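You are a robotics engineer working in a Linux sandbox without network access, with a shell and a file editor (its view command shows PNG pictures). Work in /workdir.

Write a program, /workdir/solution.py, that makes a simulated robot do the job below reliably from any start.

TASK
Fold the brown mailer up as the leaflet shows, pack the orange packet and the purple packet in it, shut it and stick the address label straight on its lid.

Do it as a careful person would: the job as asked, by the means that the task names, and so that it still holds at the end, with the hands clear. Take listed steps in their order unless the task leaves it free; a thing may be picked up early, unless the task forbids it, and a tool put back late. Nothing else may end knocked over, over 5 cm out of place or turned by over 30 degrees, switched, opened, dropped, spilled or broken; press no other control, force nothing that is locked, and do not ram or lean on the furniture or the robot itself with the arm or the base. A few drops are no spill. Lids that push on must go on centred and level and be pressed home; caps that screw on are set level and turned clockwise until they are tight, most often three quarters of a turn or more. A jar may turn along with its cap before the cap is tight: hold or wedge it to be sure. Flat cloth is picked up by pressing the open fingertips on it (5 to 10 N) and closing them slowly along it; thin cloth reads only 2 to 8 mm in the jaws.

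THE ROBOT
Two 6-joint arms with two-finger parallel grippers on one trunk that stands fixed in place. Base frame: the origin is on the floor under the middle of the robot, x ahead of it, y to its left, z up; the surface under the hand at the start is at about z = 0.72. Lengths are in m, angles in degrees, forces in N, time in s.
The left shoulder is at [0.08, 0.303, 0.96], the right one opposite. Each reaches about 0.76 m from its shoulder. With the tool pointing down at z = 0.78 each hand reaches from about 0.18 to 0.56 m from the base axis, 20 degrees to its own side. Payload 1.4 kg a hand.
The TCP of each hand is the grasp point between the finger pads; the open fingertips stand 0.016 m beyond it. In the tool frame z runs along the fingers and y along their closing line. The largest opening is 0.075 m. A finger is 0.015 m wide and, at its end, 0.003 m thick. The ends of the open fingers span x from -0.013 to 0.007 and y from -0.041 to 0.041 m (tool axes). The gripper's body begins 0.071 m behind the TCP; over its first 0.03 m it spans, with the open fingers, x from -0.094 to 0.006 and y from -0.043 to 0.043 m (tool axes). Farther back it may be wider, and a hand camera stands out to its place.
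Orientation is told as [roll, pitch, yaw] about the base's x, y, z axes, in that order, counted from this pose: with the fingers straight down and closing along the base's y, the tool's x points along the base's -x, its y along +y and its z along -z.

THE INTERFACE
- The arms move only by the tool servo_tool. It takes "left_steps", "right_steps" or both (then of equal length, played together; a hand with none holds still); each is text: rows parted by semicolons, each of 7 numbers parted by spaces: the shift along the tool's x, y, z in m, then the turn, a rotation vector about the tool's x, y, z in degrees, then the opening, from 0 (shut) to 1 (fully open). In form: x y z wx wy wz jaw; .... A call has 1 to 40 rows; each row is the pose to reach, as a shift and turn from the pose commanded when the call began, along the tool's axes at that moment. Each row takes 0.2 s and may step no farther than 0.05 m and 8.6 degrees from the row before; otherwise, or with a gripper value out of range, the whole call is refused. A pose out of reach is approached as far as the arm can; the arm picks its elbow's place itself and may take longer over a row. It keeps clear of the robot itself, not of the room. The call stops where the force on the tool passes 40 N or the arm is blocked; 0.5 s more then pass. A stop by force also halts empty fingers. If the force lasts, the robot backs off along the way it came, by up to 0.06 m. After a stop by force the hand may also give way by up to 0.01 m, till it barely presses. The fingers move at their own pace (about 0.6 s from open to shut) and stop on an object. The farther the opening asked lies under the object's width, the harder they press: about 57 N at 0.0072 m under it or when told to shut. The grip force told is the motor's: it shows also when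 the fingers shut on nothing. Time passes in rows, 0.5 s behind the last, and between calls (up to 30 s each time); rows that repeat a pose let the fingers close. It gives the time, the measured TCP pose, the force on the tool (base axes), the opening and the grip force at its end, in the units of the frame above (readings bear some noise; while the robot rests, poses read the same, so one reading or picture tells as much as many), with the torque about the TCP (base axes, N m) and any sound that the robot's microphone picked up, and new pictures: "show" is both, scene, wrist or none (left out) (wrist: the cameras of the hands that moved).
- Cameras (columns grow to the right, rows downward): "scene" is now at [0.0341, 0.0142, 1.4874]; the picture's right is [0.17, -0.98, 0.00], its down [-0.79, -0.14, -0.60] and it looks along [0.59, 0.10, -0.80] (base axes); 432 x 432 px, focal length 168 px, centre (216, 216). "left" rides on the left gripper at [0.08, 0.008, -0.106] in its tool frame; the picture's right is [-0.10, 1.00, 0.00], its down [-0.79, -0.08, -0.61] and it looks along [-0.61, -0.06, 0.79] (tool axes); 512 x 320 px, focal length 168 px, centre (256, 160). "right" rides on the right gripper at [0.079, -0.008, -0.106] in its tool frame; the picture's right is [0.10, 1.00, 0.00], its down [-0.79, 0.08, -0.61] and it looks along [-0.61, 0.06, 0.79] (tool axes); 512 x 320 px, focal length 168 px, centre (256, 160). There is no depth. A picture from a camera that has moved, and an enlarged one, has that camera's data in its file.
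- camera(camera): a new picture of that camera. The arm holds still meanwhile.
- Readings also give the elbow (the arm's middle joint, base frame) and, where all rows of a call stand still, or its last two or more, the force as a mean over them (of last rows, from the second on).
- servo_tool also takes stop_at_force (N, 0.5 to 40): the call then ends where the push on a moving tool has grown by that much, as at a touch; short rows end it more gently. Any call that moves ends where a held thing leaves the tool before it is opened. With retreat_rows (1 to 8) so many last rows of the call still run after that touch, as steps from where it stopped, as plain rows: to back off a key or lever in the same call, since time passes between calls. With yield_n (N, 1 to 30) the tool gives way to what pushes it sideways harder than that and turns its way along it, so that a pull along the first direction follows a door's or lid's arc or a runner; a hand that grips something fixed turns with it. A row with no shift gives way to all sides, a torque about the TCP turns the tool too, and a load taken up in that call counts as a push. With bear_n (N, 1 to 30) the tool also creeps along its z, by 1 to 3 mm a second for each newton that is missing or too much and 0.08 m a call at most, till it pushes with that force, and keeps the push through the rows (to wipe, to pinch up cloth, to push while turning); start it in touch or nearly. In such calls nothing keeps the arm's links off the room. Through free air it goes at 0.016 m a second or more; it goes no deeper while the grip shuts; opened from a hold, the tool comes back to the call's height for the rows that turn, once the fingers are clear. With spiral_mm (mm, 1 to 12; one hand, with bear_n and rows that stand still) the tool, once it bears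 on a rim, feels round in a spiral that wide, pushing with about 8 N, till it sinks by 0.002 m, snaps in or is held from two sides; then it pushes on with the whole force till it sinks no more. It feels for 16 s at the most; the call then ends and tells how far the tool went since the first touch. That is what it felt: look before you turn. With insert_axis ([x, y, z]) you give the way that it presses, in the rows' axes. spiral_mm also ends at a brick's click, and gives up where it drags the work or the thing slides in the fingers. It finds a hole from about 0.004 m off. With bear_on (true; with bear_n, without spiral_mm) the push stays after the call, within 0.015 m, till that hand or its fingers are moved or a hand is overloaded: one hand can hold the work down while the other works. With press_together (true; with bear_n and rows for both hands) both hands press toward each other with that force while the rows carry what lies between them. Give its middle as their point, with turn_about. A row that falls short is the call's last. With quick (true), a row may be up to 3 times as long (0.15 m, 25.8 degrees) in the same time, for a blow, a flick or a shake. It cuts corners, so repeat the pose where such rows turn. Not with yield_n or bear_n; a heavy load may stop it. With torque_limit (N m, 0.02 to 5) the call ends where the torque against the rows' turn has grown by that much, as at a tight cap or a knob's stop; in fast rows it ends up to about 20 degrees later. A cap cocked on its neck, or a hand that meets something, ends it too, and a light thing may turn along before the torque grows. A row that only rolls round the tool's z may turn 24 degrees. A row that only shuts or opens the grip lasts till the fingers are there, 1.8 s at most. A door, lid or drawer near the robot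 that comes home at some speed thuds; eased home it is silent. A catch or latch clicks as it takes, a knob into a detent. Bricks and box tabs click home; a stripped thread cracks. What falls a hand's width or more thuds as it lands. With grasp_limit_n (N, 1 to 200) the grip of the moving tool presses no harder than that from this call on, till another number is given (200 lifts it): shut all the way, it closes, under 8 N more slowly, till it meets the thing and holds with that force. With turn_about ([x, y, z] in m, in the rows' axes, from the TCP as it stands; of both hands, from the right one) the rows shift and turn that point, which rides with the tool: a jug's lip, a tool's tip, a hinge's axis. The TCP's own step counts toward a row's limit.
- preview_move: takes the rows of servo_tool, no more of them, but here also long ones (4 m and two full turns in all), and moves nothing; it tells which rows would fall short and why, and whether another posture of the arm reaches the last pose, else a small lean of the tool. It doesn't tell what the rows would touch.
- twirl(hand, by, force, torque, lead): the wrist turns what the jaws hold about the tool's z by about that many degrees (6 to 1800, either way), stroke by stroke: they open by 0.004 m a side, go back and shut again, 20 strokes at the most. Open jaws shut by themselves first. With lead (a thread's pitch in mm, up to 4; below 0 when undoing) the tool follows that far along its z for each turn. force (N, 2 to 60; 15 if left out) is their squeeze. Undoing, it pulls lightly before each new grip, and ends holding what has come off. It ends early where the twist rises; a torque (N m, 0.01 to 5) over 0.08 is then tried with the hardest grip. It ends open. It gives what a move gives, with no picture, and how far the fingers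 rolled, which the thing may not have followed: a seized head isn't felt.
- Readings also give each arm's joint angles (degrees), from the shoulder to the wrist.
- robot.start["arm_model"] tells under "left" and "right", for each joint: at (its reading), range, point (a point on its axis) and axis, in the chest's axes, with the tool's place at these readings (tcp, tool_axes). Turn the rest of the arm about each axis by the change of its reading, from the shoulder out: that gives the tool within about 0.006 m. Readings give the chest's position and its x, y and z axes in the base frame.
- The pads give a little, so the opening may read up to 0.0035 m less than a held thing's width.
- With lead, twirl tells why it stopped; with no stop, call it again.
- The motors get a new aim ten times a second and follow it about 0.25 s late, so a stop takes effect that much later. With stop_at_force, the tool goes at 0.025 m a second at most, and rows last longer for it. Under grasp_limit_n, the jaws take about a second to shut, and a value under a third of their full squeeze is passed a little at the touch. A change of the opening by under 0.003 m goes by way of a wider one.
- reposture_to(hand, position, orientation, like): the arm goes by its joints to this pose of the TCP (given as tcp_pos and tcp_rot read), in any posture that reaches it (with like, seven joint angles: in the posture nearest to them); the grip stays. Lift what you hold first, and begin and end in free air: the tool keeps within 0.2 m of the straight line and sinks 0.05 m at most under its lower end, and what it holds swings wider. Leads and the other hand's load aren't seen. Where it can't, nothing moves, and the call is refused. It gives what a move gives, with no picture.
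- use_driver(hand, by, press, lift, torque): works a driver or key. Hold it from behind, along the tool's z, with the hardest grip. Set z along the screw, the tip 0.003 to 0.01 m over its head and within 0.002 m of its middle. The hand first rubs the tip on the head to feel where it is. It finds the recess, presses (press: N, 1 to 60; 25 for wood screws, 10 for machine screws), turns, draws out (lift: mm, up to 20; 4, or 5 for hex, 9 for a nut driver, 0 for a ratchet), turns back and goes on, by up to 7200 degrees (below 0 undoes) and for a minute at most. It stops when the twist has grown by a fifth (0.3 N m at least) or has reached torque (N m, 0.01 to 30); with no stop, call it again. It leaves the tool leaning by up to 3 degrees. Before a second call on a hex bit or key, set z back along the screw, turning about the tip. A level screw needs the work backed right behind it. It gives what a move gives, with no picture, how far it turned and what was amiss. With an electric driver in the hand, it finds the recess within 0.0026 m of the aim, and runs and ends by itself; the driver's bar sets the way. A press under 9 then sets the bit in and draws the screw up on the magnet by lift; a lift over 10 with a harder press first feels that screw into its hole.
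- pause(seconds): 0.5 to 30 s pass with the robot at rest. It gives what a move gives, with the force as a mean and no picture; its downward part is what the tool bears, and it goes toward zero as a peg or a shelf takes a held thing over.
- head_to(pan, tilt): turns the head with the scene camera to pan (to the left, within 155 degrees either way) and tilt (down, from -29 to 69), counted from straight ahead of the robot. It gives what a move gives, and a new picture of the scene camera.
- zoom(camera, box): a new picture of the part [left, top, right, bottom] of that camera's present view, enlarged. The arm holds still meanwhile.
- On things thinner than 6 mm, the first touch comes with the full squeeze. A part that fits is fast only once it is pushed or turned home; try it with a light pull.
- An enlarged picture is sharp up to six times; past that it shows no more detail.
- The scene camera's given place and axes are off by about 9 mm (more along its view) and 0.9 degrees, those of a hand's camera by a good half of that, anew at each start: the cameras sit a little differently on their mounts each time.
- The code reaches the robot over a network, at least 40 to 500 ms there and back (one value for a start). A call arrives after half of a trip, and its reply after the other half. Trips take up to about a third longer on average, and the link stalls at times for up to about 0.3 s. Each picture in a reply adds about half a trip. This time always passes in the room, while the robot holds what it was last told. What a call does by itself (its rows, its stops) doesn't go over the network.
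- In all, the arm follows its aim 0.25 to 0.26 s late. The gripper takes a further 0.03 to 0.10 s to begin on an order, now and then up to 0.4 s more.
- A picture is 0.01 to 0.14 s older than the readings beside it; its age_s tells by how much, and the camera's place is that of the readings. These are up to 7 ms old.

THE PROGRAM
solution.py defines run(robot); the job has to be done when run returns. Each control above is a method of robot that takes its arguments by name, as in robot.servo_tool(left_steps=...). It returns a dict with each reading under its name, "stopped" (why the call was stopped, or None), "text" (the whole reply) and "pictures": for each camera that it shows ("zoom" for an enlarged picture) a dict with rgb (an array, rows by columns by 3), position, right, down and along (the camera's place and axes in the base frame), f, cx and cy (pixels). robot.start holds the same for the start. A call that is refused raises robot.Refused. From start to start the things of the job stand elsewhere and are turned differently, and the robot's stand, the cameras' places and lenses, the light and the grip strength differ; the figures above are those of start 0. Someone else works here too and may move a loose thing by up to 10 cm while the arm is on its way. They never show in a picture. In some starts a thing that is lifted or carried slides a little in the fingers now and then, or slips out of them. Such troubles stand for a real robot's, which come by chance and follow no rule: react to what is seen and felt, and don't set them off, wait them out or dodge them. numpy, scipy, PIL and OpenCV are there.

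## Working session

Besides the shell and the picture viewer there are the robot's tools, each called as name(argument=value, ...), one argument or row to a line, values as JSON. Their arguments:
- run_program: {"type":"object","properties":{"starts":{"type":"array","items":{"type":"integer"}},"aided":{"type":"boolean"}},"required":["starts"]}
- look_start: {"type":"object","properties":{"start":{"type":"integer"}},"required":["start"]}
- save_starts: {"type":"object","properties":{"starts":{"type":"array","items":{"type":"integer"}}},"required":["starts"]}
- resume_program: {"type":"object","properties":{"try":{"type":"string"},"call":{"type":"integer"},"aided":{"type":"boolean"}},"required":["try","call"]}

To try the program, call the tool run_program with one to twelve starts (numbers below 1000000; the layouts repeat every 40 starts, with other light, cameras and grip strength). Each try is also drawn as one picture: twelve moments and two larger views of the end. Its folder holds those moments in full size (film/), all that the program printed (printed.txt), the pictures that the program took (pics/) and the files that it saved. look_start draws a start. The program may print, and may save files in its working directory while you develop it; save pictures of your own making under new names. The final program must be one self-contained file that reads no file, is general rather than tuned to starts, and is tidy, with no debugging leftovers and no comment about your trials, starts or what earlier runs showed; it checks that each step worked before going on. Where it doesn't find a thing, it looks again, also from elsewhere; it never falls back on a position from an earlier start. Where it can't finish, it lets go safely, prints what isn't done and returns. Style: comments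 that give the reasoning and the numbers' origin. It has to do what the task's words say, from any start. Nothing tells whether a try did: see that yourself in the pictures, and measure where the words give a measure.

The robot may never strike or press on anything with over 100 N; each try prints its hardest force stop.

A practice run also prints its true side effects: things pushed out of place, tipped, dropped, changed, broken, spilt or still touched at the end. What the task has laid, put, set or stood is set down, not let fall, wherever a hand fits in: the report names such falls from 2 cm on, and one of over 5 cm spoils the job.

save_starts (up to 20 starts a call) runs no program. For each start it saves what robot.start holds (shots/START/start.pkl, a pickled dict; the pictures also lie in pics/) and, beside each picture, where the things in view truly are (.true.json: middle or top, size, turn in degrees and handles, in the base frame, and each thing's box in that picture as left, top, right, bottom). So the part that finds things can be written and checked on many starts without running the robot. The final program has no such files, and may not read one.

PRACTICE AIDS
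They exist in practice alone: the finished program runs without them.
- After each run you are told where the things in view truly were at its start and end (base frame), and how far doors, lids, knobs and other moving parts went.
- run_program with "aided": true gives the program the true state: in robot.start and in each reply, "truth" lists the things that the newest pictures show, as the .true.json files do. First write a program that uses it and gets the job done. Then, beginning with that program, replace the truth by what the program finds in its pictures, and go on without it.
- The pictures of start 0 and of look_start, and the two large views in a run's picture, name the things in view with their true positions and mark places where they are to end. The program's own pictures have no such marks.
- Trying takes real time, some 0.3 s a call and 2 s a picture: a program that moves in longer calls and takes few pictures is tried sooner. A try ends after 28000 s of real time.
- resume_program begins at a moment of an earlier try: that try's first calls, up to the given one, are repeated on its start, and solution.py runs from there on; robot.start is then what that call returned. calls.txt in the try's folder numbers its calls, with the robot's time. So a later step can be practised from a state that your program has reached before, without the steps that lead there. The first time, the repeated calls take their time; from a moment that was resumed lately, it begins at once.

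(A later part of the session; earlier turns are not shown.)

View /tmp/ends.png

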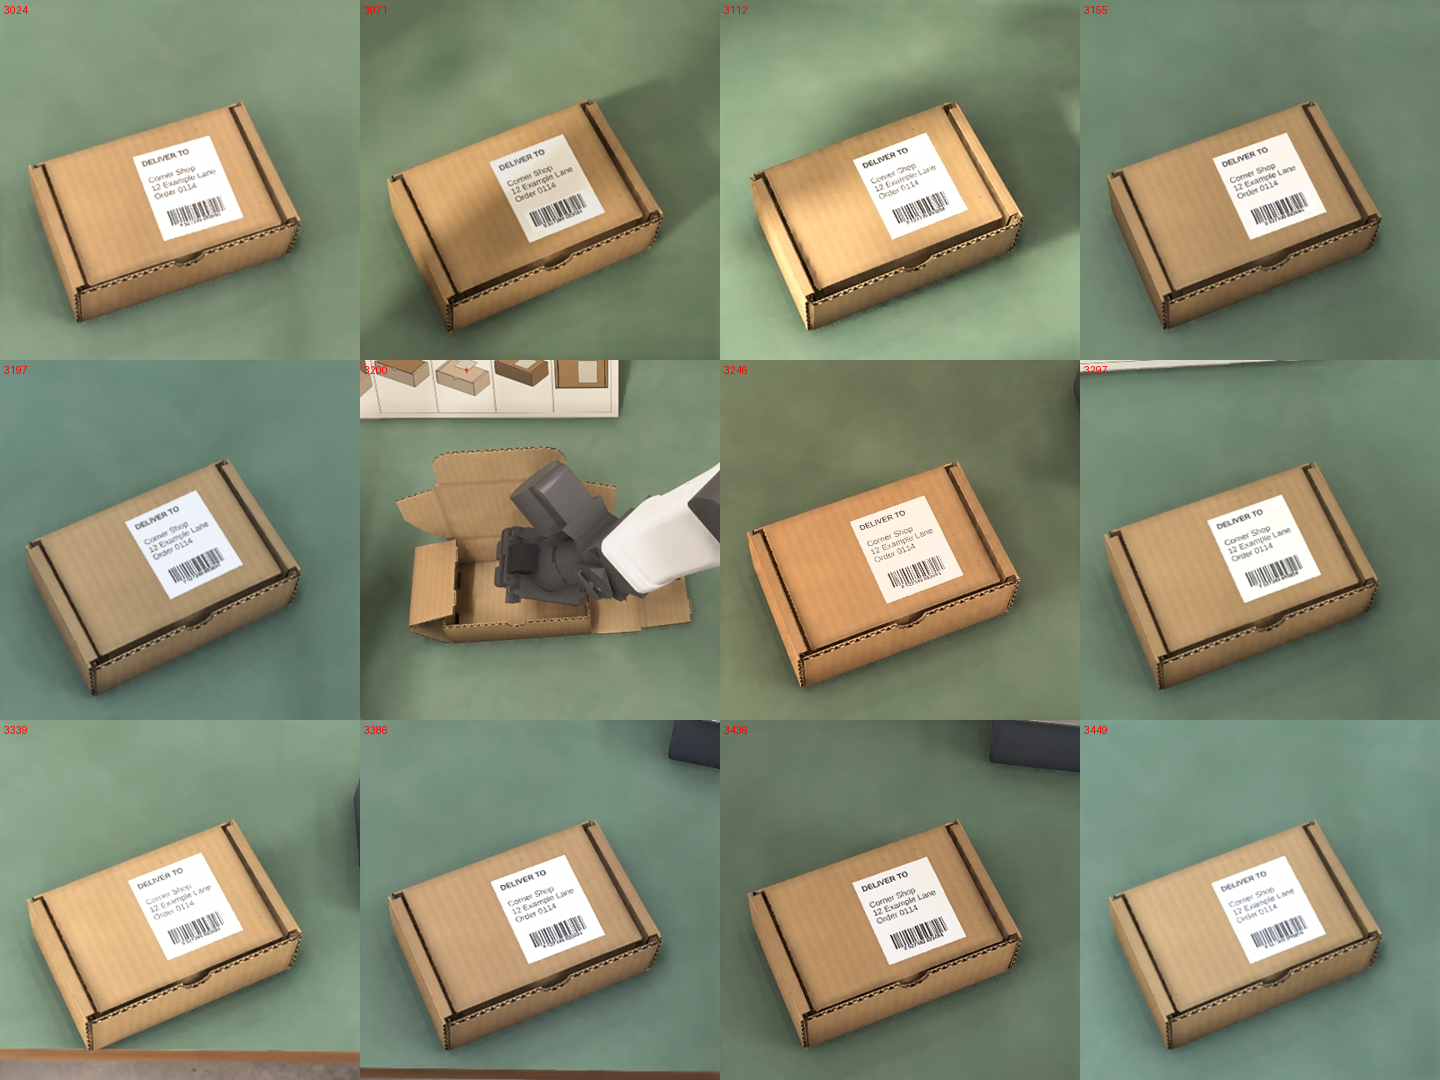

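View /tmp/packs.png

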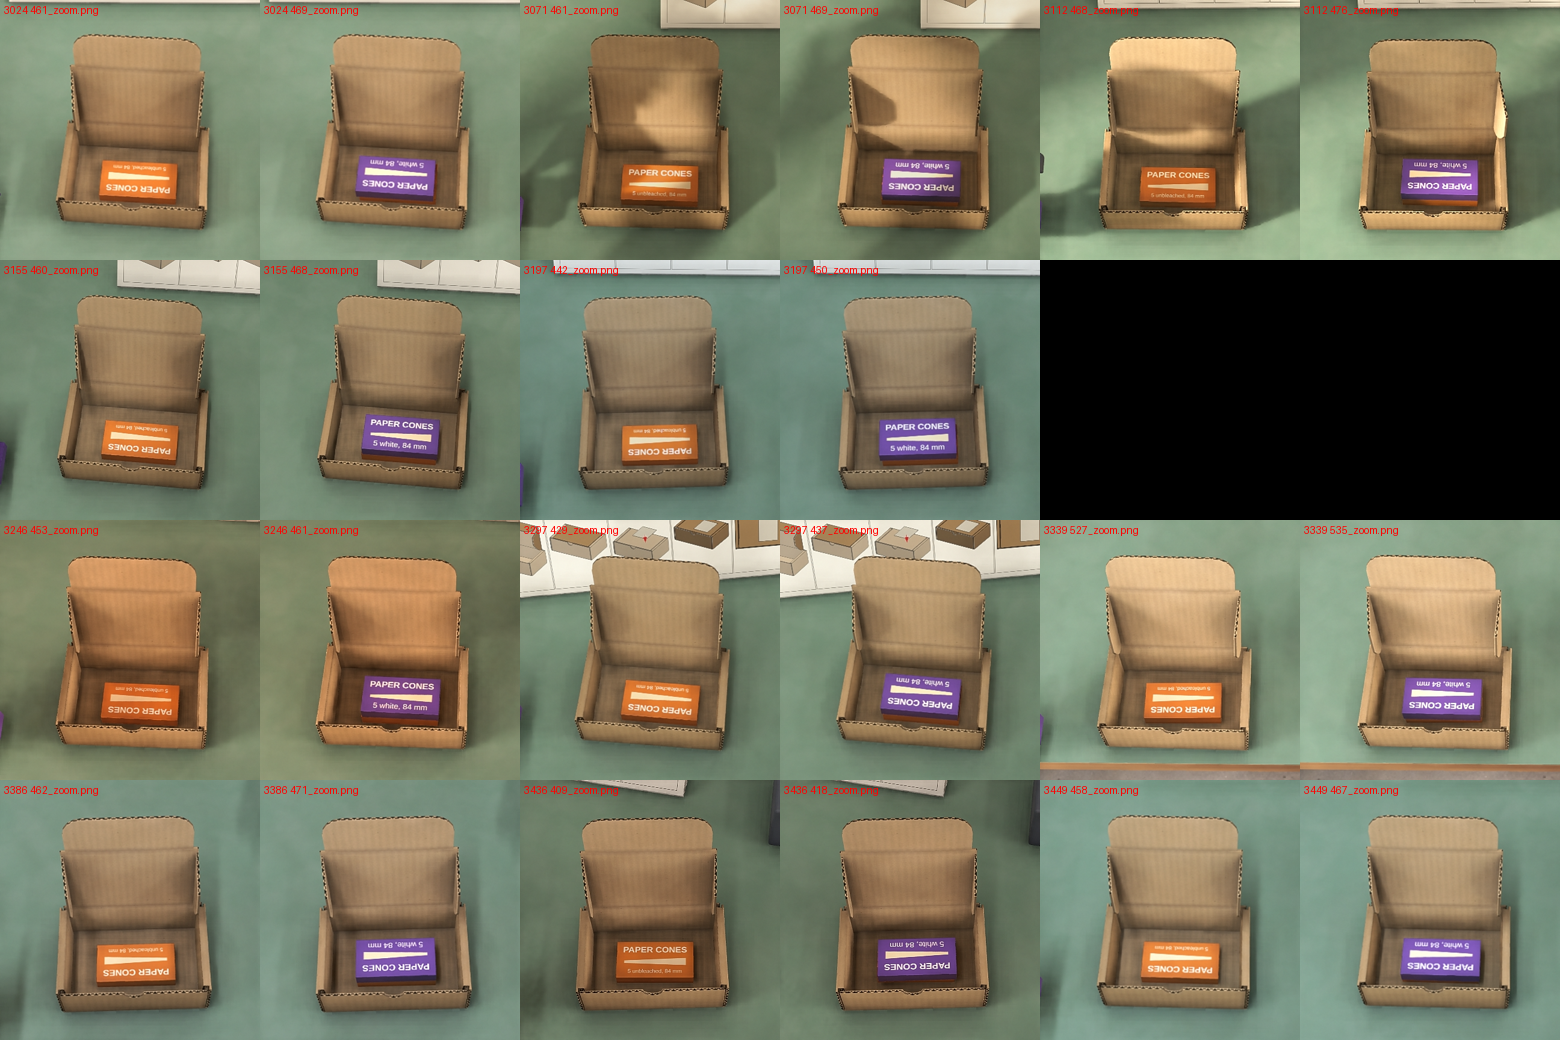

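View /tmp/m.png

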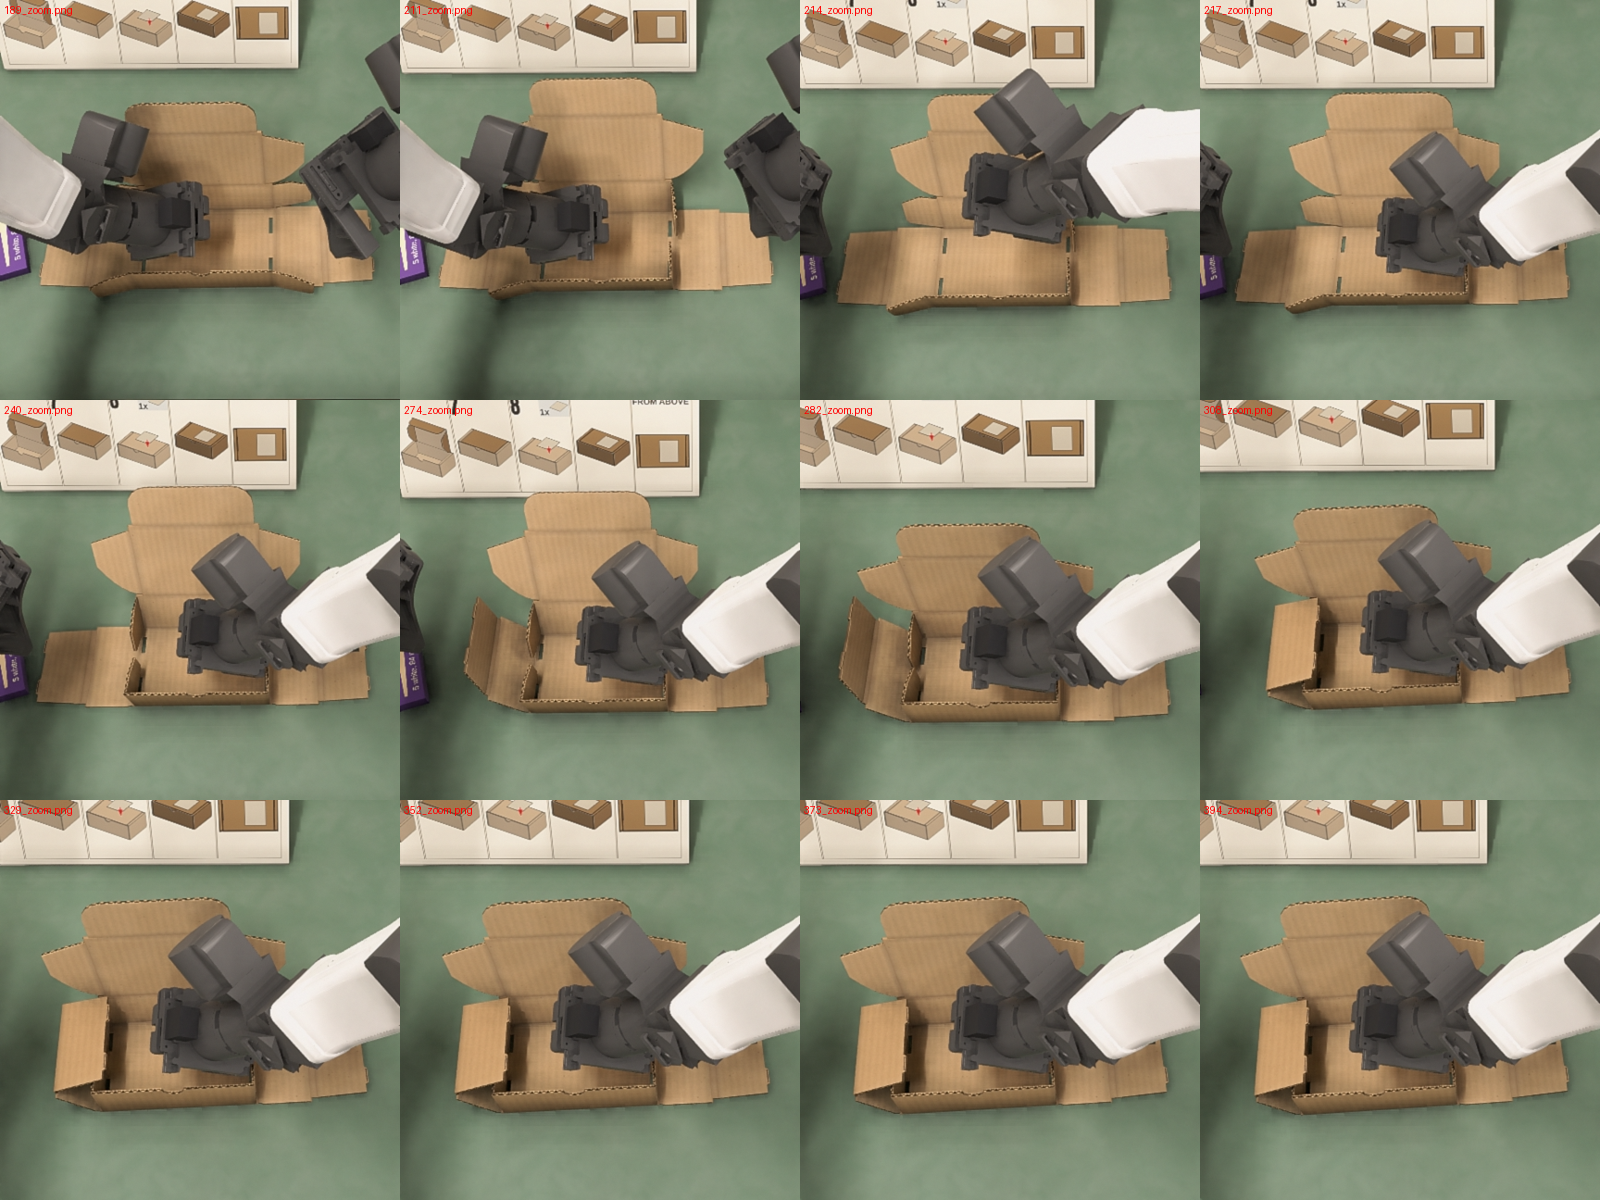

